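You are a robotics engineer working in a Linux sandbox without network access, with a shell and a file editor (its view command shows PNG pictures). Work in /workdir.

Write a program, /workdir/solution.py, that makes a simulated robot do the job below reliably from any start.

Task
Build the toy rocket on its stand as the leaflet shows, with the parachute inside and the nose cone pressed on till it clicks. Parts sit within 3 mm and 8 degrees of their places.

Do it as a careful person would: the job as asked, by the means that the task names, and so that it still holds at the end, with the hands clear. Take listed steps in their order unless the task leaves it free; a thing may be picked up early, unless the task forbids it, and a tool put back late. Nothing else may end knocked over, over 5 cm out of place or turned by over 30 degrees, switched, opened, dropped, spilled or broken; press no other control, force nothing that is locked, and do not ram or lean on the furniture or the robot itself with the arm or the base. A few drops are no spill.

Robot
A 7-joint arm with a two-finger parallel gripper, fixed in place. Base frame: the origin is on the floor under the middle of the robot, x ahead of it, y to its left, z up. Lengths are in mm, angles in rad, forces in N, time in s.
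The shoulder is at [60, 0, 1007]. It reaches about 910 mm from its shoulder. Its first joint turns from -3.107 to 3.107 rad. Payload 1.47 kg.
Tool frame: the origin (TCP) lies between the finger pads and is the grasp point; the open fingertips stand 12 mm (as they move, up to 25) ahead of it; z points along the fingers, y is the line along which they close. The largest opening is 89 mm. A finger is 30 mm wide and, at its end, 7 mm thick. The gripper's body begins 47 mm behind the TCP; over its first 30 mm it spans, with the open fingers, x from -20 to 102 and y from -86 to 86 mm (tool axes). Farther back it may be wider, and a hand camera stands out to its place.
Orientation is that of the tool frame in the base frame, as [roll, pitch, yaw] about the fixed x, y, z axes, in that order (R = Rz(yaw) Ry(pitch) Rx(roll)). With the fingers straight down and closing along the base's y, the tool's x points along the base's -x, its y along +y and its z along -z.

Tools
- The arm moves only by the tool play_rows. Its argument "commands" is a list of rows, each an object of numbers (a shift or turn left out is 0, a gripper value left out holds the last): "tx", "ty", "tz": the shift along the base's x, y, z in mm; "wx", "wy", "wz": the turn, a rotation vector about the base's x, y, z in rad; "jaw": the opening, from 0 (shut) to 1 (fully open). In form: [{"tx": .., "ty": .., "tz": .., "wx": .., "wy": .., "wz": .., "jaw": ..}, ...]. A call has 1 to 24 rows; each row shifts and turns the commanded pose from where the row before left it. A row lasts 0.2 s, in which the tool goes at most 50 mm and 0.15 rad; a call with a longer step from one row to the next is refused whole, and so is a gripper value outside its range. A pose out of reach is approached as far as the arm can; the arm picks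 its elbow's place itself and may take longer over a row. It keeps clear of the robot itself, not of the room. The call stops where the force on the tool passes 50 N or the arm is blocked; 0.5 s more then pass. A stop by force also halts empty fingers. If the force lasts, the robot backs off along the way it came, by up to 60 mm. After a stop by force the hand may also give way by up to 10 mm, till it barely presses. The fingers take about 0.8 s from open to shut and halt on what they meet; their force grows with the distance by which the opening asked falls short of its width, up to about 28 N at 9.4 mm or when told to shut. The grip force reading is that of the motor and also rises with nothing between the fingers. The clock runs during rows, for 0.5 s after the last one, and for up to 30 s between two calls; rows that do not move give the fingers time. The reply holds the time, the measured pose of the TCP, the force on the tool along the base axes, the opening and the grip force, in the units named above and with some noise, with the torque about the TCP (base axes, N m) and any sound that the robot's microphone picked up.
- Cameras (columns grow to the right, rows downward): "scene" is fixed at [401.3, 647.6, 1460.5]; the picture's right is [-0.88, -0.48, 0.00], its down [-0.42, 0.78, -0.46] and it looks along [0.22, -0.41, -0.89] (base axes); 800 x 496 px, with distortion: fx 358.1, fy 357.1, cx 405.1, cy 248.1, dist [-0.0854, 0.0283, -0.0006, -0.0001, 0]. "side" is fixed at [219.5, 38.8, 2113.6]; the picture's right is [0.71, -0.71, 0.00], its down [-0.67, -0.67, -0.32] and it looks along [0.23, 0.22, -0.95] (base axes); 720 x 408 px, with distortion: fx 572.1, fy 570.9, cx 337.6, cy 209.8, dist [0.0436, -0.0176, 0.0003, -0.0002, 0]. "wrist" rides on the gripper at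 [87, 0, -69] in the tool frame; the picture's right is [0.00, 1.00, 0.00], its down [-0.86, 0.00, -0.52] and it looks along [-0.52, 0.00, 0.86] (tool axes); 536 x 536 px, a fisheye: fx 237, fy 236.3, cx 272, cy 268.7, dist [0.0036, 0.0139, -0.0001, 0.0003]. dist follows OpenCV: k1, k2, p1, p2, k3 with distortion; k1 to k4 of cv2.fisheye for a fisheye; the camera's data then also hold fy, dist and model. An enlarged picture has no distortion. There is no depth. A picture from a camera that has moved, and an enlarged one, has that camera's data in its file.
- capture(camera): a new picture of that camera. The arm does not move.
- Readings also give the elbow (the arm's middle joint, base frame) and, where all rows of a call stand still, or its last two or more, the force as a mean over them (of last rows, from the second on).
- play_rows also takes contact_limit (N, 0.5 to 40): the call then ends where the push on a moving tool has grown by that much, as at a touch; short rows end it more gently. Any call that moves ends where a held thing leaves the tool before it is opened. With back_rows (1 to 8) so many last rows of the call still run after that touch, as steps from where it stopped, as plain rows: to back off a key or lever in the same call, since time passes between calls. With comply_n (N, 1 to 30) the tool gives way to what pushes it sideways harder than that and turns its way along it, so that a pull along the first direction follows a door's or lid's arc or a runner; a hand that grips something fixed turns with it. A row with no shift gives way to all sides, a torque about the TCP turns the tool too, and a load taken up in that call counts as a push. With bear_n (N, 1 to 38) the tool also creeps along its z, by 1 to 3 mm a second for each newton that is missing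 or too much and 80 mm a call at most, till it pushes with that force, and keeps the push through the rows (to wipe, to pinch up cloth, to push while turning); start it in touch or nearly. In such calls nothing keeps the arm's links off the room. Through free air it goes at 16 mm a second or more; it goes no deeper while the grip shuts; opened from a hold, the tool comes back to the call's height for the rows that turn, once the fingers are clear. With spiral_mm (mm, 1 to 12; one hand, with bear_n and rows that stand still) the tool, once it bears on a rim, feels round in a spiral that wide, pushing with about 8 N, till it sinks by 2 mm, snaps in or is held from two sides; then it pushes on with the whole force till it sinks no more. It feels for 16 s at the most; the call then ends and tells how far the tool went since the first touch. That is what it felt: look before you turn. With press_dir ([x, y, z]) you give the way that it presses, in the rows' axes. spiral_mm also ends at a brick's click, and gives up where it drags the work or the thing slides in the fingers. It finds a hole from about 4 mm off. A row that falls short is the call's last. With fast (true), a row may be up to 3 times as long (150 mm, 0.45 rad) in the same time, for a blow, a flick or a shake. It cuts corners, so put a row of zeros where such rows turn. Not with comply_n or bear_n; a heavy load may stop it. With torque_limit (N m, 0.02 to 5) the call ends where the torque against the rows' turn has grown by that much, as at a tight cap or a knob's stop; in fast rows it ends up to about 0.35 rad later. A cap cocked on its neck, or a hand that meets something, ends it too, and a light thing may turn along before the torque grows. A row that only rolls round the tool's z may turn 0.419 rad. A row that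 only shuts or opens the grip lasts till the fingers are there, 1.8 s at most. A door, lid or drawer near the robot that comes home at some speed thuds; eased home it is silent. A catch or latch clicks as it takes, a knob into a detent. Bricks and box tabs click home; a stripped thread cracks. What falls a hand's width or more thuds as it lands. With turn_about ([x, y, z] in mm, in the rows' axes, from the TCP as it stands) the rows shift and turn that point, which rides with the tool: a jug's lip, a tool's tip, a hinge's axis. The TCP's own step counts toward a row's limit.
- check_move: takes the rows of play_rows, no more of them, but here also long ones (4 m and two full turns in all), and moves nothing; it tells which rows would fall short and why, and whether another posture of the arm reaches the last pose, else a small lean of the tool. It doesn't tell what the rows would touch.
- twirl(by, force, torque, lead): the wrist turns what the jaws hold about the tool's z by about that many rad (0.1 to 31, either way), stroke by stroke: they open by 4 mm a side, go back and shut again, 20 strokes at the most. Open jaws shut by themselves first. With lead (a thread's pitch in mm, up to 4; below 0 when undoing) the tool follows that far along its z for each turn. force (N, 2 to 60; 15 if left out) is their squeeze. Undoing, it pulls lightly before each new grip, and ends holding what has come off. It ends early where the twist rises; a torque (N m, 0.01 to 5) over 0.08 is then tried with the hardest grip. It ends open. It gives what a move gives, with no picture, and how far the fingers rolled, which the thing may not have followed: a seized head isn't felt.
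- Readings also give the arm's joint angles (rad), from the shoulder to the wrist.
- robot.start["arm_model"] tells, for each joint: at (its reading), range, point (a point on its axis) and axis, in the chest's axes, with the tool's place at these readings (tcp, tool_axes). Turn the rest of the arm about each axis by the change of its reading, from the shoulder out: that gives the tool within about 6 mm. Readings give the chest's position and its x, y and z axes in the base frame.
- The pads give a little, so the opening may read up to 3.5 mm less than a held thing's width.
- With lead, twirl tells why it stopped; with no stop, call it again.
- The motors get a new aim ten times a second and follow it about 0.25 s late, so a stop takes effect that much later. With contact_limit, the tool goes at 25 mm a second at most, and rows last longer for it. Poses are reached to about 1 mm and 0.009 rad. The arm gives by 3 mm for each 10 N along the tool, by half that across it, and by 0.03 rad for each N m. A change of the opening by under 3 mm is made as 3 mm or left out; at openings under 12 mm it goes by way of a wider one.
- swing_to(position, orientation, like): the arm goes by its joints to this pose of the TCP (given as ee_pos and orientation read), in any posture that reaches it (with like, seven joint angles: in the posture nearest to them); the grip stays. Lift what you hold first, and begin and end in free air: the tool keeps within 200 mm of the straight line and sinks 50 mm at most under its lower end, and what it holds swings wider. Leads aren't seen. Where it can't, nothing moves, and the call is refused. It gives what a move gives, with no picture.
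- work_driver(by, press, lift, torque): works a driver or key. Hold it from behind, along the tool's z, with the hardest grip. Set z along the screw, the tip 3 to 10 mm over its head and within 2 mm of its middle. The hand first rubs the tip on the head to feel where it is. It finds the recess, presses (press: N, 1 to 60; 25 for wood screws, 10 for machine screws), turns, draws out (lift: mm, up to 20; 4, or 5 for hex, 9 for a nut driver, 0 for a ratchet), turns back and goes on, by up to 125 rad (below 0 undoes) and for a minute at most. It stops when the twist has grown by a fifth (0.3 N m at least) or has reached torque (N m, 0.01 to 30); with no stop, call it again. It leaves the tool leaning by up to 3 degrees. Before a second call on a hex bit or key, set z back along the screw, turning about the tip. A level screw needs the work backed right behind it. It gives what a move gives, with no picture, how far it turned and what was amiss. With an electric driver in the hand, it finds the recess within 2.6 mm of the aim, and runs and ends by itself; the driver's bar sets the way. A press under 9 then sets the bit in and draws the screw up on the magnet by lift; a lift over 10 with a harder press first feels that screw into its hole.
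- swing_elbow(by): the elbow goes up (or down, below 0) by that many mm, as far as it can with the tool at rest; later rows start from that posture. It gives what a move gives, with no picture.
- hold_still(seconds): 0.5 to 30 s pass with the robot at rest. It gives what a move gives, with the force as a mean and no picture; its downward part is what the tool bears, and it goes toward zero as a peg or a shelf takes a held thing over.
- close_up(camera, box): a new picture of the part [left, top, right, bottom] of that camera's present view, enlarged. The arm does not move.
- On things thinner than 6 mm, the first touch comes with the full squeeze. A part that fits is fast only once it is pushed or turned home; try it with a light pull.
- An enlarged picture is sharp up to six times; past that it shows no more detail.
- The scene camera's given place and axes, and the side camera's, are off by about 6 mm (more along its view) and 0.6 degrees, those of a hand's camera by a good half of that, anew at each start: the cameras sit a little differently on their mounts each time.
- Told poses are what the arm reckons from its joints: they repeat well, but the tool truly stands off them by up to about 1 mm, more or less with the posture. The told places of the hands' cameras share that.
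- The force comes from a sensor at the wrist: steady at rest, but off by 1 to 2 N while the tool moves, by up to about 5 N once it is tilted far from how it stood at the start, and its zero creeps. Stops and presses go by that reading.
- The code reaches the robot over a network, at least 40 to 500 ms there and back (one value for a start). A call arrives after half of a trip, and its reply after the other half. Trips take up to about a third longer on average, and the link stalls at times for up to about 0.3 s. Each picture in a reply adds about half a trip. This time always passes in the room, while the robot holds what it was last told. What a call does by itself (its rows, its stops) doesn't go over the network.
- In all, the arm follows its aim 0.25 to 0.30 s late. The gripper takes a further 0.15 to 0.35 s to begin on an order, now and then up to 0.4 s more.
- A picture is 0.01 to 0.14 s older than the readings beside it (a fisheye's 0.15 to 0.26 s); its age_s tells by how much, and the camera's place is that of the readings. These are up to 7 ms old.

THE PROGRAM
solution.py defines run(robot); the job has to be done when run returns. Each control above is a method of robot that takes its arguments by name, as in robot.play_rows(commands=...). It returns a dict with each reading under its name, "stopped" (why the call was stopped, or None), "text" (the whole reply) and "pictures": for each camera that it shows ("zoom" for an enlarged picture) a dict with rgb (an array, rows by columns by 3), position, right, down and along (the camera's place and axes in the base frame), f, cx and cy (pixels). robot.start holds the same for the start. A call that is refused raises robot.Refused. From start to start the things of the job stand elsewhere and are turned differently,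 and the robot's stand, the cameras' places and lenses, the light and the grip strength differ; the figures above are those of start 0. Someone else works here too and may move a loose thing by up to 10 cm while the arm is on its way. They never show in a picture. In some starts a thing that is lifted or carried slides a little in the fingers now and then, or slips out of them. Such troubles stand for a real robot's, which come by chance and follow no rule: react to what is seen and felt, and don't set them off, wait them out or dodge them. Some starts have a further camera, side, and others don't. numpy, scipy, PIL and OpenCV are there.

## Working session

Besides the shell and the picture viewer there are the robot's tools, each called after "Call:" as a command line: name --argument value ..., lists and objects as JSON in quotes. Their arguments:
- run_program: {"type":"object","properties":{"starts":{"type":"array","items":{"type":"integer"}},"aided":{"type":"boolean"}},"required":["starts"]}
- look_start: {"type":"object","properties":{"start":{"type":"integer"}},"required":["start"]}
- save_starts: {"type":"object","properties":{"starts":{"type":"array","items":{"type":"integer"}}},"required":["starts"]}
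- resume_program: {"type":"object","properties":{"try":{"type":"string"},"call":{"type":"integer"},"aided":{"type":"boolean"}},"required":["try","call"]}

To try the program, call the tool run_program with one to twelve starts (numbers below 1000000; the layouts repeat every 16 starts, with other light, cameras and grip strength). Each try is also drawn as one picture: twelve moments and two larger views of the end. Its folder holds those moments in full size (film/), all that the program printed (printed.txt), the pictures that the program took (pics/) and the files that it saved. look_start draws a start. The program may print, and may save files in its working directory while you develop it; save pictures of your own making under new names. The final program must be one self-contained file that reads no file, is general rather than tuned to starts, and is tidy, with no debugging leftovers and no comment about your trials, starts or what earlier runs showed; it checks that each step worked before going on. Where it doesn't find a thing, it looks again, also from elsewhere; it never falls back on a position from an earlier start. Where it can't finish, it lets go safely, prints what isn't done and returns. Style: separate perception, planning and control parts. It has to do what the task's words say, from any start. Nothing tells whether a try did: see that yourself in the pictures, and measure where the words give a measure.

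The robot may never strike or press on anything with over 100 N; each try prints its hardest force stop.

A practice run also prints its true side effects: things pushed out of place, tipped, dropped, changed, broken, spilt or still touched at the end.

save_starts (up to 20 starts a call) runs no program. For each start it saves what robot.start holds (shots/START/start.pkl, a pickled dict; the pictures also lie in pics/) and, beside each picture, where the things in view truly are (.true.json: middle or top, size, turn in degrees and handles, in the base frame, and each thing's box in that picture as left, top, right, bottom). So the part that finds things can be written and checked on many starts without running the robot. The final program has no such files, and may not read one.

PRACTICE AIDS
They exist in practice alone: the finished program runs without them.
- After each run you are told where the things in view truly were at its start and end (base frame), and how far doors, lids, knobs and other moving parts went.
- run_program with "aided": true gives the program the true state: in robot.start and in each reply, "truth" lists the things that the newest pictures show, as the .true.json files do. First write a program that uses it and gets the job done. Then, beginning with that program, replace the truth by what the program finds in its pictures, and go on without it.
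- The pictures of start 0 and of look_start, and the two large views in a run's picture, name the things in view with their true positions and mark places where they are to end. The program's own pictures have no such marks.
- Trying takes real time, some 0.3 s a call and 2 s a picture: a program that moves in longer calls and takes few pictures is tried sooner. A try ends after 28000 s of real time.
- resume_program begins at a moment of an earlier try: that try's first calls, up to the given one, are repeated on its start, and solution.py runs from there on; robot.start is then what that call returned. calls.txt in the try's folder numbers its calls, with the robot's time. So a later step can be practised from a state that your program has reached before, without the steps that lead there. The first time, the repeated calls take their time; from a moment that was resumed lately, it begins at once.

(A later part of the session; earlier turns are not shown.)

```bash
cd /workdir && wc -l dev/src/*.py && cat dev/src/00_head.py dev/src/10_geometry.py dev/src/20_parts.py dev/src/30_camera.py
```

```text
   11 dev/src/00_head.py
  181 dev/src/10_geometry.py
  237 dev/src/20_parts.py
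  208 dev/src/30_camera.py
  164 dev/src/40_survey.py
   80 dev/src/45_refine.py
  101 dev/src/50_kinematics.py
  295 dev/src/60_plan.py
  165 dev/src/70_arm.py
  551 dev/src/80_job.py
 1993 total
import copy
import itertools
import math
import warnings

import cv2
import numpy as np
from scipy.spatial.transform import Rotation

warnings.filterwarnings('ignore', 'Gimbal lock')

# ======================================================================================
# Geometry
# ======================================================================================

UP = np.array([0.0, 0.0, 1.0])


def unit(v):
    v = np.asarray(v, float)
    return v / np.maximum(np.linalg.norm(v, axis=-1, keepdims=True), 1e-12)


def turn(vector):
    """Rotation matrix of a rotation vector."""
    return Rotation.from_rotvec(np.asarray(vector, float)).as_matrix()


def turn_vector(matrix):
    return Rotation.from_matrix(matrix).as_rotvec()


def heading(angle):
    return np.array([math.cos(angle), math.sin(angle), 0.0])


def bearing(v):
    return math.atan2(v[1], v[0])


def wrap(angle, period=2 * math.pi):
    return (angle + period / 2) % period - period / 2


def angle_between(a, b):
    return math.acos(float(np.clip(unit(a) @ unit(b), -1, 1)))


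def align(a, b):
    """The smallest rotation that takes direction a to direction b."""
    return turn(unit(np.cross(a, b)) * angle_between(a, b))


class Pose:
    """A rigid transform. `a @ b` chains two of them, `a(points)` maps points."""

    def __init__(self, R=None, p=(0, 0, 0)):
        self.R = np.eye(3) if R is None else np.asarray(R, float)
        self.p = np.array(p, float)

    @staticmethod
    def upright(x, y, z, yaw=0.0):
        return Pose(turn(UP * yaw), (x, y, z))

    def __matmul__(self, other):
        return Pose(self.R @ other.R, self(other.p))

    def __call__(self, points):
        return np.asarray(points, float) @ self.R.T + self.p

    def inv(self):
        return Pose(self.R.T, -self.R.T @ self.p)

    def shifted(self, step):
        return Pose(self.R, self.p + step)

    def turned(self, rotation, about=None):
        about = self.p if about is None else about
        return Pose(rotation @ self.R, about + rotation @ (self.p - about))

    def between(self, other, share):
        rotation = turn(share * turn_vector(other.R @ self.R.T))
        return Pose(rotation @ self.R, self.p + share * (other.p - self.p))

    @property
    def yaw(self):
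        return bearing(self.R[:, 0])

    @property
    def axis(self):
        return self.R[:, 2]


class Shape:
    """A part as a camera sees it: sharp edges, a turned outline, and faces that hide things."""

    def __init__(self, roughness=0.0):
        self.roughness = roughness      # how far (mm) the true edges may stray from the drawn ones
        self.points = np.zeros((0, 3))
        self.tangents = np.zeros((0, 3))
        self.profile = np.zeros((0, 4))
        self.faces = np.zeros((0, 3, 3))

    def _add(self, points, tangents):
        self.points = np.vstack([self.points, points])
        self.tangents = np.vstack([self.tangents, tangents])
        return self

    def line(self, a, b, step=1.0):
        a, b = np.array(a, float), np.array(b, float)
        count = max(2, int(round(np.linalg.norm(b - a) / step)))
        share = (np.arange(count)[:, None] + 0.5) / count
        return self._add(a + share * (b - a), np.tile(unit(b - a), (count, 1)))

    def chain(self, corners, step=1.0, closed=False):
        corners = list(corners) + ([corners[0]] if closed else [])
        for a, b in zip(corners, corners[1:]):
            self.line(a, b, step)
        return self

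    def ring(self, radius, z, count=72, start=0.0, span=2 * math.pi):
        a = start + span * (np.arange(count) + 0.5) / count
        c, s = np.cos(a), np.sin(a)
        return self._add(np.c_[radius * c, radius * s, z + 0 * a], np.c_[-s, c, 0 * a])

    def flank(self, profile, step=1.5):
        """A turned surface (radius, height; rising) whose outline depends on the view."""
        profile = np.array(profile, float)
        normals = unit(np.diff(profile, axis=0)[:, ::-1] * [1, -1])
        for a, b, normal in zip(profile, profile[1:], normals):
            count = max(1, int(round(np.linalg.norm(b - a) / step)))
            share = (np.arange(count)[:, None] + 0.5) / count
            self.profile = np.vstack([self.profile, np.c_[a + share * (b - a), np.tile(normal, (count, 1))]])
        for corner, below, above in zip(profile[1:], normals, normals[1:]):
            fan = unit(np.linspace(below, above, 14)[1:-1])
            self.profile = np.vstack([self.profile, np.c_[np.tile(corner, (len(fan), 1)), fan]])
        return self

    def _loft(self, low, high):
        low, high = np.array(low, float), np.array(high, float)
        after_low, after_high = np.roll(low, -1, 0), np.roll(high, -1, 0)
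        self.faces = np.concatenate([self.faces, np.stack([low, after_low, high], 1),
                                     np.stack([high, after_low, after_high], 1)])

    def turned_solid(self, profile, sides=20):
        a = np.arange(sides) * 2 * math.pi / sides
        rings = [np.c_[r * np.cos(a), r * np.sin(a), z + 0 * a] for r, z in profile]
        for low, high in zip(rings, rings[1:]):
            self._loft(low, high)
        return self

    def prism(self, low, high):
        """A convex solid between two polygons."""
        self._loft(low, high)
        for cap in (low, high):
            fan = [[cap[0], b, c] for b, c in zip(cap[1:], cap[2:])]
            self.faces = np.concatenate([self.faces, np.array(fan, float)])
        return self

    def box(self, x, y, z):
        base = [(x[0], y[0]), (x[1], y[0]), (x[1], y[1]), (x[0], y[1])]
        return self.prism([(*c, z[0]) for c in base], [(*c, z[1]) for c in base])

    def outline(self, eye):
        """Points and tangents of all edges, hidden ones included, for an eye in the part's frame."""
        points, tangents = [self.points], [self.tangents]
        r, z, nr, nz = self.profile.T
        cosine = (r - nz * (eye[2] - z) / np.maximum(nr, 1e-6)) / max(math.hypot(eye[0], eye[1]), 1e-6)
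        ok = np.abs(cosine) < 0.97
        for side in (-1, 1):
            a = bearing(eye) + side * np.arccos(cosine[ok])
            p = np.c_[r[ok] * np.cos(a), r[ok] * np.sin(a), z[ok]]
            normal = np.c_[nr[ok] * np.cos(a), nr[ok] * np.sin(a), nz[ok]]
            points.append(p)
            tangents.append(unit(np.cross(normal, p - eye)))
        return np.vstack(points), np.vstack(tangents)


def hidden(eye, points, faces, slack=0.4):
    """Which points lie behind one of the triangles, seen from the eye."""
    if not len(faces) or not len(points):
        return np.zeros(len(points), bool)
    a, b, c = (faces - eye).transpose(1, 0, 2)
    ab, bc, ca = np.cross(a, b), np.cross(b, c), np.cross(c, a)
    volume = np.einsum('ij,ij->i', ab, c)
    keep = np.abs(volume) > 1e-6
    rays = (points - eye).astype(np.float32)
    u, v, w = (rays @ (m[keep] / volume[keep, None]).T.astype(np.float32) for m in (ab, bc, ca))
    beyond = 1 + slack / np.linalg.norm(rays, axis=1, keepdims=True)
    return ((u >= 0) & (v >= 0) & (w >= 0) & (u + v + w > beyond)).any(1)


# ======================================================================================
# The kit and the hand, measured in mm
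# ======================================================================================

TABLE = 740.0                       # height of the table's top
QUARTER = math.pi / 2


class Solid:
    """A box, or the cylinder along z that just fits into it, for collision tests."""

    def __init__(self, x, y, z, turned=False, pose=None):
        self.spans = np.array([x, y, z], float)
        self.turned = turned
        self.pose = pose or Pose()
        self.skins = {}

    @staticmethod
    def cylinder(radius, low, high):
        return Solid((-radius, radius), (-radius, radius), (low, high), turned=True)

    def at(self, pose):
        other = copy.copy(self)
        other.pose = pose @ self.pose
        return other

    def distance(self, points):
        half = (self.spans[:, 1] - self.spans[:, 0]) / 2
        q = np.abs((points - self.pose.p) @ self.pose.R - self.spans.mean(1))
        if self.turned:
            q, half = np.stack([np.hypot(q[..., 0], q[..., 1]), q[..., 2]], -1), half[1:]
        q = q - half
        return np.linalg.norm(np.maximum(q, 0), axis=-1) + np.minimum(q.max(-1), 0)

    def skin(self, step):
        """Points on the surface, about `step` apart."""
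        if step not in self.skins:
            ticks = [np.linspace(a, b, max(2, math.ceil((b - a) / step) + 1)) for a, b in self.spans]
            if self.turned:
                size = self.spans[0, 1]
                around = np.linspace(0, 2 * math.pi, max(12, math.ceil(2 * math.pi * size / step)), endpoint=False)
                points = [size * heading(a) + UP * z for a in around for z in ticks[2]] + [UP * z for z in self.spans[2]]
            else:
                grid = np.stack(np.meshgrid(*ticks), -1).reshape(-1, 3)
                points = grid[((grid == self.spans[:, 0]) | (grid == self.spans[:, 1])).any(1)]
            self.skins[step] = np.array(points)
        return self.pose(self.skins[step])


class Part:
    """A kind of thing: its looks, its bulk, and the ways in which it can rest on the table."""

    def __init__(self, name, shape, solids, colour, period=0.0, lying=()):
        self.name, self.shape, self.solids, self.colour = name, shape, solids, colour
        self.period = period        # the turn about its z that leaves it as it was; 0 if round
        self.skin = np.vstack([solid.skin(9.0) for solid in solids])
        self.centre = (self.skin.min(0) + self.skin.max(0)) / 2
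        self.height = self.skin[:, 2].max()
        self.rests = [Pose(None, -self.centre * [1, 1, 0])]
        self.rests += [Pose(turn(tilt), UP * height - turn(tilt) @ self.centre) for tilt, height in lying]

    def distance(self, points):
        return np.min([solid.distance(points) for solid in self.solids], axis=0)


def make_stand():
    def square(half, z):
        return [(half, half, z), (-half, half, z), (-half, -half, z), (half, -half, z)]
    foot, neck, tip = square(4, 26), square(4, 51.7), square(2.33, 56)
    shape = Shape().ring(60, 12, 100).ring(58, 14, 100).ring(60, 3.7, 60).ring(17, 25.2, 50).ring(16.4, 26, 50)
    for corners in (foot, neck, tip):
        shape.chain(corners, 0.7, closed=True)
    for corners in zip(foot, neck, tip):
        shape.chain(corners)
    shape.prism(foot, neck).prism(neck, tip)
    shape.turned_solid([(0, 0), (60, 0), (60, 12), (58, 14), (17, 14), (17, 25.2), (16.4, 26), (0, 26)])
    solids = [Solid.cylinder(60, 0, 14), Solid.cylinder(17, 14, 26), Solid.cylinder(5, 26, 56)]
    return Part('stand', shape, solids, 'dark', QUARTER)


def make_tail():
    shape, rim, gap = Shape(), 20.93, math.asin(1.75 / 21)
    mouth = [(rim, -1.75), (16.92, -1.75), (16.92, -4.25), (12.05, -4.25),
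             (12.05, 4.25), (16.92, 4.25), (16.92, 1.75), (rim, 1.75)]
    for k in range(4):
        slot = Pose.upright(0, 0, 0, k * QUARTER)
        shape.chain(slot([(x, y, 56) for x, y in mouth]), 0.8)
        shape.chain(slot([(rim, -1.75, 56), (rim, -1.75, 4), (rim, 1.75, 4), (rim, 1.75, 56)]), 2.0)
        shape.ring(21, 56, 18, k * QUARTER + gap, QUARTER - 2 * gap)
    shape.ring(21, 0.5, 60).ring(11.5, 71, 36).ring(10, 73, 48)
    shape.flank([(21, 0), (21, 56)], 2.0).flank([(11.5, 56), (11.5, 71)])
    shape.turned_solid([(0, 0), (20.9, 0), (20.9, 56), (11.4, 56), (11.4, 71), (9.9, 73), (0, 73)], 24)
    solids = [Solid.cylinder(21, 0, 56), Solid.cylinder(11.5, 56, 73)]
    return Part('tail section', shape, solids, 'dark', QUARTER, [((0, QUARTER, 0), 21)])


def make_fin():
    """The origin is under the free face of the bar that runs in the slot; x points to the fin's tip."""
    bar, half, plate, top = 4.12, 3.82, 1.46, 51.2
    outline = [(bar, top), (10.45, top), (47.5, 19.65), (47.5, 0), (bar, 0)]
    shape = Shape(0.05)
    for s in (-1, 1):
        shape.chain([(x, s * plate, z) for x, z in outline])
        shape.chain([(bar, s * plate, top), (bar, s * half, top), (0, s * half, top), (0, s * half, 2.6),
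                     (1.2, s * 2.8, 0)])
        shape.line((bar, s * half, top), (bar, s * half, 2.6))
    for x, y, z in ((0, half, top), (1.2, 2.8, 0), (47.5, plate, 19.65), (47.5, plate, 0), (bar, half, top)):
        shape.line((x, -y, z), (x, y, z), 0.25)
    shape.prism(*[[(x, y, z) for x, z in outline] for y in (0.03 - plate, plate - 0.03)])
    shape.box((0.03, bar - 0.03), (0.03 - half, half - 0.03), (2.6, top))
    solids = [Solid((0, 11), (-4, 4), (0, top)), Solid((11, 30), (-2, 2), (0, 44)), Solid((30, 47.5), (-2, 2), (0, 29))]
    return Part('fin', shape, solids, 'red', 2 * math.pi, [((side * QUARTER, 0, 0), 2.8) for side in (-1, 1)])


def make_tube():
    shape = Shape().ring(21, 0.5, 60).ring(21, 18.3, 60).ring(21, 83.5, 60).ring(21, 94.6, 80)
    shape.ring(17.8, 94.4, 80).ring(17.8, 83.4, 50).flank([(21, 0.5), (21, 94.6)], 2.0)
    shape.turned_solid([(0, 0), (20.9, 0), (20.9, 94.6), (17.9, 94.4), (17.9, 18), (0, 18)], 24)
    return Part('body tube', shape, [Solid.cylinder(21, 0, 95)], 'white', 0, [((0, QUARTER, 0), 21)])


def make_parachute():
    shape = Shape(0.5).ring(15.3, 2, 40).ring(14.8, 61.8, 60).ring(16, 28.5, 40).ring(15.7, 33.5, 40)
    shape.flank([(15.55, 2), (15.55, 60)], 2.0)
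    shape.turned_solid([(0, 2), (15.2, 2), (15.2, 60), (14.5, 61.8), (0, 61.8)])
    return Part('parachute', shape, [Solid.cylinder(16, 0, 62)], 'orange', 0, [((0, QUARTER, 0), 16)])


def make_nose():
    plug = [(16, 0), (17.5, 1.9), (17.5, 12)]
    ogive = [(21, 12), (21, 28), (19.6, 41), (16.2, 53.3), (10.4, 65.3), (2.7, 74)]
    shape = Shape(0.1).ring(16, 0, 60).ring(21, 12, 72).ring(2.7, 74, 12).flank(plug, 1.0).flank(ogive, 1.0)
    shape.turned_solid([(0, 0)] + [(r - 0.1, z) for r, z in plug + ogive] + [(0, 74)])
    solids = [Solid.cylinder(17.5, 0, 12), Solid.cylinder(21, 12, 42), Solid.cylinder(17, 42, 60),
              Solid.cylinder(9, 60, 74)]
    return Part('nose cone', shape, solids, 'red', 0, [((0, 1.72, 0), 19.3)])


FIN_PLACES = [Pose(None, (x - 21.75, y, 12)) for x in (-42, 42) for y in (-32, 32)]


def make_holder():
    shape = Shape().chain([(-85, -60, 12), (85, -60, 12), (85, 60, 12), (-85, 60, 12)], 3.0, closed=True)
    solids = [Solid((-85, 85), (-60, 60), (0, 12))]
    for place in FIN_PLACES:
        x, y, _ = place.p
        solids.append(Solid((x + 12, x + 40), (y - 9, y + 9), (12, 24)))
        for side in (-1, 1):
            shape.box((x + 12, x + 40), (y + side * 1.8, y + side * 9), (12, 24))
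    return Part('fin holder', shape, solids, 'wood', math.pi)


def make_leaflet():
    """The origin is the middle of the board's foot; x points from the reader to the back."""
< truncated lines 359-361 >
...[Solid((0, 12), (-210, 210), (0, 312), pose=lean), Solid((0, 195), (-210, 210), (0, 10)),
              Solid((40, 150), (-210, 210), (10, 90))]
    return Part('leaflet', Shape().chain(corners, 6.0), solids, 'white', math.pi)


STAND, TAIL, FIN, TUBE = make_stand(), make_tail(), make_fin(), make_tube()
PARACHUTE, NOSE, HOLDER, LEAFLET = make_parachute(), make_nose(), make_holder(), make_leaflet()

FULL_OPENING = 88.8
CAMERA_MOUNT = Pose(Rotation.from_euler('zy', [QUARTER, -0.5438]).as_matrix(), (86.7, 0, -70))


def finger_setback(width):
    """The fingers swing on links, so their tips draw back as they open."""
    return 55 - math.sqrt(55 ** 2 - (width / 2 - 9.16) ** 2)


def fingertip(width):
    return 23.2 - finger_setback(width)


def hand_shape(width):
    """The fingers' outline and the faces of the hand that block the camera's view (tool frame)."""
    shape, back = Shape(), finger_setback(width)
    for side in (-1, 1):
        finger = Pose(np.diag([1, side, 1]), (0, side * width / 2, -back))
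        for a, b in (((16.25, 2.2, 21.16), (16.25, 6.6, 21.16)), ((16.25, 6.88, 18), (16.25, 6.88, 7)),
                     ((8.26, 13.83, 10), (8.26, 13.83, -12)), ((8.26, 9, 12.15), (8.26, 13.3, 12.15)),
                     ((12, -0.06, 22.35), (-12, -0.06, 22.35)), ((-14.2, -0.06, 20), (-14.2, -0.06, -10))):
            shape.line(finger(a), finger(b), 0.6)
        for x, y, z in (((-14.1, 14.1), (0.05, 1.6), (-13, 22.2)), ((-16.1, 16.1), (1.6, 6.8), (-15, 21.1)),
                        ((-8.2, 8.2), (6.8, 13.7), (-15, 12)), ((-16, 16), (1.6, 26), (-50, -15))):
            shape.box(x, side * (width / 2 + np.array(y)), np.array(z) - back)
    return shape.box((-20, 22), (-52, 52), (-90, -46))


def hand_solids(width):
    """The fingers, and the rest of the hand with the wrist (tool frame)."""
    tip, half = fingertip(width), width / 2
    fingers, rest = [], []
    for side in (-1, 1):
        def span(a, b):
            return sorted((side * a, side * b))
        fingers.append(Solid((-16.3, 16.3), span(half, half + 7), (tip - 38, tip)))
        fingers.append(Solid((-9, 9), span(half + 7, half + 14), (tip - 38, tip - 10)))
        rest.append(Solid((-17, 17), span(half + 2, half + 22), (tip - 54, tip - 38)))
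        rest.append(Solid((-17, 17), span(min(half + 2, 20), half + 38), (-80, tip - 54)))
    rest += [Solid((-20, 22), (-52, 52), (-80, -47)), Solid((-38, 38), (-52, 52), (-150, -80)),
             Solid((-14, 14), (-14, 14), (-16, 14), pose=CAMERA_MOUNT), Solid((38, 80), (-6, 6), (-125, -80)),
             Solid((-62, -38), (-20, 20), (-135, -78)), Solid.cylinder(46, -290, -150)]
    return fingers, rest


class Thing:
    """A part at a pose. `slack` is by how much that pose may be off."""

    def __init__(self, part, pose=None, slack=8.0):
        self.part, self.pose, self.slack = part, pose, slack
        self.home = False                   # whether it is known to sit fully in its place on the rocket
        self.base = self.place = None       # what it sits on, and its seated pose in that thing's frame

    @property
    def root(self):
        return self.base.root if self.base else self

    @property
    def centre(self):
        return self.pose(self.part.centre)

    @property
    def upright(self):
        return self.pose.axis[2] > 0.9

    @property
    def solids(self):
        return [solid.at(self.pose) for solid in self.part.solids]

    @property
    def faces(self):
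        return self.pose(self.part.shape.faces)

# ======================================================================================
# Perception: pictures and edge fitting
# ======================================================================================

class Picture:
    """A picture with its lens and its pose (columns: right, down, along) in some frame."""

    def __init__(self, data, pose=None):
        self.data = data
        self.rgb = np.asarray(data['rgb'])
        if pose is None:
            axes = np.array([data['right'], data['down'], data['along']], float).T
            pose = Pose(Rotation.from_matrix(axes).as_matrix(), data['position'])
        self.pose = pose
        self.focal = np.array([data['f'], data.get('fy', data['f'])], float)
        self.centre = np.array([data['cx'], data['cy']], float)
        self.model = data.get('model')
        self.dist = np.asarray(data.get('dist', np.zeros(5)), float)
        self.cache = {}

    def seen_in(self, frame):
        """The same picture, with its pose given in another frame."""
        other = Picture(self.data, frame.inv() @ self.pose)
        other.cache = self.cache
        return other

    def project(self, points):
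        q = (np.asarray(points, float) - self.pose.p) @ self.pose.R
        xy, depth = q[..., :2], q[..., 2:]
        if self.model == 'fisheye':
            r = np.maximum(np.linalg.norm(xy, axis=-1, keepdims=True), 1e-9)
            t = np.arctan2(r, depth)
            flat = xy / r * t * (1 + sum(k * t ** (2 * i + 2) for i, k in enumerate(self.dist[:4])))
            valid = t < 1.1
        else:
            flat = xy / np.maximum(depth, 1e-3)
            valid = depth > 1.0
            if self.model is not None:
                k1, k2, p1, p2, k3 = self.dist
                x, y = flat[..., :1], flat[..., 1:]
                valid &= x * x + y * y < 4.0
                r2 = np.minimum(x * x + y * y, 4.0)
                flat = flat * (1 + r2 * (k1 + r2 * (k2 + r2 * k3))) + np.concatenate(
                    [2 * p1 * x * y + p2 * (r2 + 2 * x * x), p1 * (r2 + 2 * y * y) + 2 * p2 * x * y], -1)
        return np.where(valid, flat * self.focal + self.centre, -1e4)

    def scale(self, point):
        """Pixels to the millimetre at a point."""
        return self.focal[0] / np.linalg.norm(point - self.pose.p)

    def shows(self, pixels, margin=2):
        size = np.array(self.rgb.shape[1::-1])
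        return ((pixels >= margin) & (pixels <= size - 1 - margin)).all(-1)

    def tones(self):
        """The picture with its dark tones stretched, so that edges in shadow count too."""
        if 'tones' not in self.cache:
            smooth = cv2.GaussianBlur(self.rgb.astype(np.float32), (0, 0), 0.9)
            self.cache['tones'] = 8 * (smooth + 8) ** 0.62
        return self.cache['tones']

    def colours(self):
        if 'colours' not in self.cache:
            self.cache['colours'] = colour_maps(self.rgb)
        return self.cache['colours']

    def edge_maps(self, blur):
        """Edge strength (0 to 1) for eight directions of the normal, spread by `blur` pixels."""
        if blur not in self.cache:
            gx, gy = (cv2.Sobel(self.tones(), cv2.CV_32F, *d, scale=1 / 8) for d in ((1, 0), (0, 1)))
            xx, xy, yy = (gx * gx).sum(2), (gx * gy).sum(2), (gy * gy).sum(2)
            disc = cv2.getStructuringElement(cv2.MORPH_ELLIPSE, (2 * blur + 1,) * 2)
            maps = []
            for a in np.arange(8) * math.pi / 8:
                c, s = math.cos(a), math.sin(a)
                across = np.sqrt(np.maximum(c * c * xx + 2 * c * s * xy + s * s * yy, 0))
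                along = np.sqrt(np.maximum(s * s * xx - 2 * c * s * xy + c * c * yy, 0))
                strength = np.maximum(across - 1.3 * along - 0.8, 0)
                strength = cv2.dilate(strength / (strength + 3.0), disc)
                maps.append(cv2.GaussianBlur(strength, (0, 0), 0.6 * blur + 0.3))
            self.cache[blur] = np.array(maps, np.float32)
        return self.cache[blur]


class Sighting:
    """A shape to be found in a picture, with the faces of other things that may hide it."""

    def __init__(self, shape, picture, screens=()):
        self.shape, self.picture = shape, picture
        self.screens = np.concatenate([np.zeros((0, 3, 3)), *screens])

    def edges(self, pose):
        """The edge points in view (part's frame), their pixels and their normals in the picture."""
        eye = pose.inv()(self.picture.pose.p)
        points, tangents = self.shape.outline(eye)
        pixels = self.picture.project(pose(points))
        keep = self.picture.shows(pixels, 5) & (np.abs((unit(points - eye) * tangents).sum(1)) < 0.985)
        keep[keep] = ~hidden(eye, points[keep], self.shape.faces)
        keep[keep] = ~hidden(self.picture.pose.p, pose(points[keep]), self.screens)
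        along = unit(self.picture.project(pose(points[keep] + 0.1 * tangents[keep])) - pixels[keep])
        return points[keep], pixels[keep], np.c_[-along[:, 1], along[:, 0]]

    def cover(self, pose, colour):
        """By how many pixels more of the shape's face in view has the colour named than lacks it."""
        picture, faces = self.picture, pose(self.shape.faces)
        blends = np.array([c for c in itertools.product(range(1, 8), repeat=3) if sum(c) == 9]) / 9
        rays = faces.mean(1) - picture.pose.p
        normals = np.cross(faces[:, 1] - faces[:, 0], faces[:, 2] - faces[:, 0])
        areas = np.abs((normals * unit(rays)).sum(1)) / (rays ** 2).sum(1) * picture.focal[0] ** 2 / 2 / len(blends)
        points = (blends @ faces).reshape(-1, 3)
        pixels = picture.project(points)
        keep = picture.shows(pixels) & ~hidden(picture.pose.p, points, np.concatenate([faces, self.screens]))
        u, v = pixels[keep].round().astype(int).T
        return float((2 * picture.colours()[colour][v, u] - 1) @ areas.repeat(len(blends))[keep])

    def measure(self, pixels, normals, reach):
        """For each edge point: the offset (pixels) to the likeliest edge nearby, and its weight."""
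        steps = np.arange(-math.ceil(reach) - 1, math.ceil(reach) + 1.01, 0.5)
        along = np.c_[normals[:, 1], -normals[:, 0]]
        profile = 0
        for side in (-2, 0, 2):
            grid = (pixels + side * along)[:, None] + steps[None, :, None] * normals[:, None]
            profile = profile + cv2.remap(self.picture.tones(), grid.astype(np.float32), None,
                                          cv2.INTER_LINEAR, borderMode=cv2.BORDER_REPLICATE) / 3
        slope = np.linalg.norm(profile[:, 2:] - profile[:, :-2], axis=2)
        before, here, after, steps = slope[:, :-2], slope[:, 1:-1], slope[:, 2:], steps[2:-2]
        worth = np.maximum(here - 1.2, 0)
        worth = worth / (worth + 4.0) * ((here >= before) & (here > after))
        best = np.argmax(worth * np.exp(-(steps / reach) ** 2), axis=1)
        rows = np.arange(len(best))
        b, h, a = before[rows, best], here[rows, best], after[rows, best]
        fine = np.clip(0.25 * (b - a) / np.minimum(b - 2 * h + a, -1e-6), -0.25, 0.25)
        return steps[best] + fine, worth[rows, best]


def edge_scores(sightings, pose, shifts, blur):
    """How well the shape's edges lie on the pictures' edges, for each of many shifts of its pose."""
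    total, count = np.zeros(len(shifts)), 0
    for sighting in sightings:
        points, _, normals = sighting.edges(pose)
        thin = slice(None, None, max(1, len(points) // 160))
        points, normals = points[thin], normals[thin]
        pixels = sighting.picture.project(pose(points) + shifts[:, None])
        maps = sighting.picture.edge_maps(blur)
        direction = np.round(np.arctan2(normals[:, 1], normals[:, 0]) / (math.pi / 8)).astype(int) % 8
        u, v = np.clip(np.round(pixels), 0, [maps.shape[2] - 1, maps.shape[1] - 1]).astype(int).transpose(2, 0, 1)
        total += (maps[direction, v, u] * sighting.picture.shows(pixels)).sum(1)
        count += len(points)
    return total / max(count, 20)


def best_matches(sightings, poses, reach, directions):
    """The poses, each shifted by up to `reach` mm along the directions to fit best; the best first."""
    step = max(6 / sightings[0].picture.scale(poses[0].p), reach / 14)
    ticks = np.arange(-round(reach / step), round(reach / step) + 1) * step
    shifts = np.stack(np.meshgrid(*[ticks] * len(directions)), -1).reshape(-1, len(directions)) @ np.array(directions)
    scores = np.array([edge_scores(sightings, pose, shifts, 3) for pose in poses])
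    return [poses[k].shifted(shifts[np.argmax(scores[k])]) for k in np.argsort(-scores.max(1))]


def fit_pose(sightings, likely, pivot, spread, reaches=(9, 6, 4, 3, 2.5, 2, 2), start=None):
    """Moves a pose, from `start` or else from `likely`, till the shape's edges lie on the pictures' edges.

    `spread` says how far it is apt to be from `likely`: along the axes of the frame `pivot` (mm), and
    about them (rad). Returns the pose and the share of the edge points that lie on an edge.
    """
    stiffness = np.diag(1 / np.asarray(spread, float) ** 2)
    pose, local, share = start or likely, pivot.inv() @ likely, 0.0
    shift = pivot.inv() @ pose @ local.inv()
    moved = np.r_[shift.p, turn_vector(shift.R)]
    blur = sightings[0].shape.roughness * sightings[0].picture.scale(likely.p)
    for reach in np.add(reaches, blur):
        rows, offsets, weights = [], [], []
        for sighting in sightings:
            points, pixels, normals = sighting.edges(pose)
            if len(points) < 3:
                continue
            offset, weight = sighting.measure(pixels, normals, reach)
            placed = pose(points)
            slope = np.stack([((sighting.picture.project(placed + 0.05 * e) - pixels) * normals).sum(1) / 0.05
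                              for e in np.eye(3)], 1)
            rows.append(np.c_[slope @ pivot.R, np.cross(placed - pivot(moved[:3]), slope) @ pivot.R])
            offsets.append(offset)
            weights.append(weight)
        if sum(map(len, rows)) < 15:
            return pose, 0.0
        rows, offsets, weights = np.vstack(rows), np.concatenate(offsets), np.concatenate(weights)
        step = np.zeros(6)
        for scale in (reach, reach / 2, reach / 3, reach / 3):
            w = 0.2 / (1 + blur ** 2 / 4) * weights / (1 + ((offsets - rows @ step) / scale) ** 2) ** 2
            step = np.linalg.solve(rows.T @ (rows * w[:, None]) + stiffness,
                                   rows.T @ (w * offsets) - stiffness @ moved)
        moved = np.r_[moved[:3] + step[:3], turn_vector(turn(step[3:]) @ turn(moved[3:]))]
        pose = pivot @ Pose(turn(moved[3:]), moved[:3]) @ local
        share = float(np.mean((np.abs(offsets - rows @ step) < 1.3 + blur) & (weights > 0.1)))
    return pose, share


def fit_mount(pictures, width):
    """The hand camera's true pose in the tool frame, from enlarged pictures of the two fingers."""
    sightings = [Sighting(hand_shape(width), Picture(picture.data, CAMERA_MOUNT)) for picture in pictures]
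    guesses = [Pose(None, CAMERA_MOUNT.axis * depth) for depth in range(-9, 10, 3)]
    guesses = best_matches(sightings, guesses, 11, CAMERA_MOUNT.R.T[:2])[:3]
    fits = [fit_pose(sightings, guess, CAMERA_MOUNT, [4, 4, 4, 0.007, 0.007, 0.007], (16, 12, 9, 6, 4, 3, 2.5, 2, 2))
            for guess in guesses]
    hand, share = max(fits, key=lambda fit: fit[1])
    return hand.inv() @ CAMERA_MOUNT, share
```

```bash
cd /workdir && cat dev/src/40_survey.py dev/src/45_refine.py
```

```text
# ======================================================================================
# Perception: finding things on the table
# ======================================================================================

def ramp(values, zero, one):
    return np.clip((values - zero) / (one - zero), 0, 1)


def colour_maps(rgb):
    """How much each pixel looks like each of the kit's colours, with the blue table as the yardstick."""
    smooth = cv2.GaussianBlur(rgb.astype(np.float32), (0, 0), 0.8) + 4
    red, green, blue = np.log(smooth).transpose(2, 0, 1)
    warm, yellow, light = red - green, green - blue, smooth.max(2)
    table = (warm + yellow < -0.27) & (light > 60)
    if table.mean() > 0.03:
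        warm, yellow = warm - np.median(warm[table]) - 0.26, yellow - np.median(yellow[table]) - 0.19
        light = light / np.median(light[table])
    else:
        light = light / 160
    tint = warm + yellow
    grey = ramp(np.abs(warm) + np.abs(yellow), 0.32, 0.2)
    return {'table': ramp(tint, -0.22, -0.34) * ramp(tint, -1.0, -0.8) * ramp(light, 0.5, 0.68),
            'dark': np.maximum(ramp(light, 0.68, 0.5) * ramp(tint, 0.3, 0.15), grey * ramp(light, 1.0, 0.8)),
            'white': grey * ramp(light, 0.8, 1.0),
            'red': ramp(warm - 0.6 * np.maximum(yellow, 0), 0.3, 0.6),
            'orange': ramp(tint, 0.5, 1.1) * ramp(yellow - 0.4 * warm, -0.05, 0.15),
            'wood': ramp(yellow, 0.12, 0.25) * ramp(tint, 1.4, 1.0)}


def silhouette(picture, solids, grow=0):
    mask = np.zeros(picture.rgb.shape[:2], np.uint8)
    for solid in solids:
        pixels = picture.project(solid.skin(20))
        pixels = pixels[pixels[:, 0] > -1e3].round().astype(np.int32)
        if len(pixels) > 2:
            hull = cv2.convexHull(pixels)
            cv2.fillConvexPoly(mask, hull, 1)
            cv2.polylines(mask, [hull], True, 1, 1 + 2 * grow)
    return mask > 0


class Overview:
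    """A whole picture of the hand camera, sorted by colour."""

    def __init__(self, picture, hand):
        self.picture = picture
        self.colours = picture.colours()
        rows, columns = np.indices(picture.rgb.shape[:2])
        x, y = (columns - picture.centre[0]) / picture.focal[0], (rows - picture.centre[1]) / picture.focal[1]
        self.open = (np.hypot(x, y) < 1.08) & (y < 0.58) & ~silhouette(picture, hand, 3)


class Evidence:
    """What some overviews tell about one kind of part, leaving out what the other things cover."""

    def __init__(self, part, views, others):
        solids = [solid for other in others for solid in other.solids]
        self.part, self.pictures = part, [view.picture for view in views]
        share = 0.45 if part is TUBE else 0.65
        self.images = [share * view.colours[part.colour] + (1 - share) * (1 - view.colours['table']) for view in views]
        self.masks = [view.open & ~silhouette(view.picture, solids, 1) for view in views]

    def score(self, pose):
        """By how much the part's outline holds more of its colour than the surroundings do (up to 1),
        and how many whole outlines' worth of it are in view."""
        solids = Thing(self.part, pose).solids
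        inside, around, seen = [], [], 0.0
        for picture, image, mask in zip(self.pictures, self.images, self.masks):
            outline = silhouette(picture, solids)
            inside.append(image[outline & mask])
            around.append(image[silhouette(picture, solids, 6) & ~silhouette(picture, solids, 2) & mask])
            seen += len(inside[-1]) / max(outline.sum(), 1)
        inside, around = np.concatenate(inside), np.concatenate(around)
        return float(inside.sum() / (len(inside) + 40) - (around.sum() + 10) / (len(around) + 20)), seen

    def climb(self, pose):
        """The best score and pose near the given one."""
        best = self.score(pose)[0], pose
        for step in (8, 4):
            trials = [best[1].shifted(step * heading(k * QUARTER)) for k in range(4)]
            best = max([best] + [(self.score(trial)[0], trial) for trial in trials], key=lambda entry: entry[0])
        return best

    def candidates(self, table, step=5.0):
        """Poses on the table where level cuts through the part hold its colour, and the rims around don't."""
        part = self.part
        grid = plane_grid(np.maximum(table.corners.min(0), -950), np.minimum(table.corners.max(0), 1050), step)
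        allowed = table.depth(grid) > max(8, 0.5 * np.ptp(part.skin[:, :2], axis=0).min() - 10)
        half = step * math.ceil((np.linalg.norm((part.skin - part.centre), axis=1).max() + 20) / step)
        patch = plane_grid((-half, -half), (half, half), step)
        for rest in part.rests:
            if rest.axis[2] < 0.9:
                levels, span = [rest(part.centre)[2]], 2 * math.pi
            else:
                levels = [6] if part in (STAND, HOLDER, LEAFLET) else part.height * np.array([0.1, 0.4, 0.7])
                span = part.period if part.period > QUARTER else 0.1
            poses = [Pose.upright(0, 0, TABLE, yaw) @ rest for yaw in np.arange(0, span, 0.13 if half > 100 else 0.26)]
            scores = np.zeros((len(poses), *allowed.shape), np.float32)
            for level in levels:
                cut = blend_views(self.pictures, self.images, self.masks, grid + UP * level)
                for score, pose in zip(scores, poses):
                    distance = part.distance(pose.inv()(patch + UP * level))
                    inside, around = distance < 0, (distance > 3) & (distance < 17)
                    score += cv2.filter2D(cut, -1, inside / inside.sum() - around / around.sum()) * allowed
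            for _ in range(3):
                k, row, column = np.unravel_index(np.argmax(scores), scores.shape)
                yield poses[k].shifted(grid[row, column] * [1, 1, 0])
                scores[:, np.linalg.norm(grid - grid[row, column], axis=-1) < 45] = 0

    def search(self, table):
        """Likely poses of the part with their scores, the best first."""
        rough = sorted(self.candidates(table), key=lambda pose: -self.score(pose)[0])
        return sorted(map(self.climb, rough[:4]), key=lambda entry: -entry[0])


def find_leaflet(views, table):
    """The leaflet's pose, and the share of its outline that lies on edges."""
    sightings = [Sighting(LEAFLET.shape, view.picture) for view in views]
    guesses = []
    for pose in Evidence(LEAFLET, views, []).candidates(table, 10.0):
        centre = pose(LEAFLET.centre)
        facing = 0 if pose.R[:, 0] @ (centre - SHOULDER) > 0 else math.pi
        guesses += [pose.turned(turn(UP * (facing + angle)), centre) for angle in np.arange(-4, 5) * 0.035]
    guesses = best_matches(sightings, guesses, 60, np.eye(3)[:2])[:3]
    return max((fit_pose(sightings, guess, guess, [10, 10, 0.5, 0.001, 0.001, 0.03], (5, 4, 3, 2)) for guess in guesses),
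               key=lambda fit: fit[1])


def blend_views(pictures, images, masks, points):
    """The mean of the images at a grid of points, over the pictures that show them."""
    total, count = 0.03, 0.1
    for picture, image, mask in zip(pictures, images, masks):
        pixels = picture.project(points).astype(np.float32)
        total = total + cv2.remap((image * mask).astype(np.float32), pixels, None, cv2.INTER_LINEAR)
        count = count + cv2.remap(mask.astype(np.float32), pixels, None, cv2.INTER_LINEAR)
    return total / count


def plane_grid(low, high, step):
    x, y = np.meshgrid(np.arange(low[0], high[0] + 1, step), np.arange(low[1], high[1] + 1, step))
    return np.stack([x, y, np.full(x.shape, TABLE)], -1)


class TableTop:
    """The outline of the blue table."""

    def __init__(self, views):
        grid = plane_grid((-700, -1300), (1400, 1300), 10)
        blue = blend_views(*zip(*[(view.picture, view.colours['table'], view.open) for view in views]), grid)
        blue = cv2.morphologyEx((blue > 0.6).astype(np.uint8), cv2.MORPH_OPEN, np.ones((3, 3)))
        count, labels, stats, _ = cv2.connectedComponentsWithStats(blue)
        self.corners = None
        if count > 1 and stats[1:, cv2.CC_STAT_AREA].max() > 300:
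            points = grid[labels == 1 + np.argmax(stats[1:, cv2.CC_STAT_AREA])]
            self.corners = cv2.convexHull(points[:, :2].astype(np.float32))[:, 0].astype(float)

    def depth(self, points):
        """How far inside the outline the points are."""
        sides = unit(np.roll(self.corners, -1, 0) - self.corners)
        inward = np.c_[-sides[:, 1], sides[:, 0]]
        return (np.asarray(points)[..., :2] @ inward.T - (self.corners * inward).sum(1)).min(-1)



# ======================================================================================
# Perception: exact poses from enlarged pictures
# ======================================================================================

def spun(pose, angle):
    """The pose, turned about its own z."""
    return pose @ Pose.upright(0, 0, 0, angle)


def fit_resting(part, pose, picture, screens, reach, rough):
    """Fits a part that rests on something level, within `reach` mm of `pose`. If `rough`, its turn is open."""
    sightings, centre = [Sighting(part.shape, picture, screens)], pose(part.centre)
    standing = pose.axis[2] > 0.9
    guesses = [pose]
    if rough and (not standing or part.period > QUARTER):
        turns = [end + angle for end in ((0,) if standing else (0, math.pi)) for angle in np.arange(-4, 5) * 0.07]
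        guesses = [pose.turned(turn(UP * angle), centre) for angle in turns]
    guesses = best_matches(sightings, guesses, reach, np.eye(3)[:2])[:2]
    fits = []
    for guess in guesses:
        if standing:
            pivot, spread = Pose(None, guess(part.centre)), [8, 8, 0.3 if part is FIN else 1, 0.004, 0.004, 0.15 if part.period else 1e-4]
        else:
            across = unit(np.cross(guess.axis, UP))
            pivot = Pose(np.c_[np.cross(across, guess.axis), across, guess.axis], guess(part.centre))
            spread = [1.5, 8, 8, 0.15, 0.04, 0.15 if part.period else 1e-4]
        fit = fit_pose(sightings, guess, pivot, spread)
        if rough and part.period == QUARTER:
            spins = best_matches(sightings, [spun(fit[0], a) for a in np.arange(12) * QUARTER / 12], 0, [UP])
            fit = max((fit_pose(sightings, spin, pivot, spread) for spin in spins[:3]), key=lambda entry: entry[1])
        fits.append(fit)
    pose, share = max(fits, key=lambda entry: entry[1])
    if part is TUBE and not standing and redness(picture, pose(UP * 86)) > redness(picture, pose(UP * 9)):
        return fit_resting(part, pose.turned(turn(UP * math.pi), pose(part.centre)), picture, screens, 3, False)
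    return pose, share


def redness(picture, point):
    u, v = np.clip(picture.project(point), 4, np.array(picture.rgb.shape[1::-1]) - 5).astype(int)
    red, green, _ = picture.rgb[v - 4:v + 5, u - 4:u + 5].mean((0, 1)) + 4
    return math.log(red / green)


def fit_fins(ways, picture, screens, count):
    """Of the holder's possible poses, the one that best shows `count` fins, and the poses of those it shows."""
    results = []
    for way in ways:
        cheeks = [*screens, way(HOLDER.shape.faces)]
        fits = [fit_resting(FIN, way @ place, picture, cheeks, 2, False) for place in FIN_PLACES]
        fits = [(pose, share) for pose, share in fits if share > 0.55 and redness(picture, pose([4, 0, 51])) > 0.25]
        results.append((way, sorted(fits, key=lambda fit: -fit[1])[:count]))
    way, fits = max(results, key=lambda result: sum(share for _, share in result[1]))
    return way, [pose for pose, _ in fits]


def fit_held(part, offset, picture, width, down):
    """Fits the part in the fingers, where it may have turned or slid `down` from `offset`. All is in the tool frame."""
    sighting, pads = Sighting(part.shape, picture, [hand_shape(width).faces]), Pose(None, UP * 8)
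    spread = [0.6, 0.2, 2, 0.004, 0.03, 0.004] if part is FIN else [1.5, 0.5, 2, 0.015, 0.05, 0.04]
    fits = [fit_pose([sighting], offset, pads, spread)]
    for slide in range(0, 37, 4):
        guesses = [offset.turned(turn([0, k * 0.07, 0]), pads.p).shifted(slide * unit(down * [1, 0, 1])) for k in range(-5, 6)]
        fits += [fit_pose([sighting], guess, pads, spread) for guess in best_matches([sighting], guesses, 2, np.eye(3)[::2])[:2]]
    covers = np.array([sighting.cover(pose, part.colour) for pose, _ in fits])
    changes = np.array([np.linalg.norm(pose(part.skin) - offset(part.skin), axis=1).max() for pose, _ in fits])
    doubt = 0.4 if part is FIN and offset.R[0, 0] > 0 else 0.15        # seen tip first, a fin tells little
    merits = [share for _, share in fits] + 0.8 * covers / max(covers.max(), 1000) - doubt * ramp(changes, 0, 4)
    return fits[np.argmax(merits)]


def fit_height(part, seat, depth, picture, screens):
    """How far above its seat a part stands, at most `depth`, and the share of its edges that agree."""
    sightings = [Sighting(part.shape, picture, screens)]
    guesses = [seat.shifted(UP * height) for height in np.arange(0, depth + 3, 3.0)]
    guesses = [seat] + best_matches(sightings, guesses, 2, np.eye(3)[:2])[:2]
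    spread = [0.7, 0.7, 8, 0.01, 0.01, 0.03 if part.period else 1e-4]
    fits = [fit_pose(sightings, seat, seat, spread, start=guess) for guess in guesses]
    pose, share = max(fits, key=lambda fit: fit[1] - 0.005 * abs(fit[0].p[2] - seat.p[2]))
    return pose.p[2] - seat.p[2], share
```

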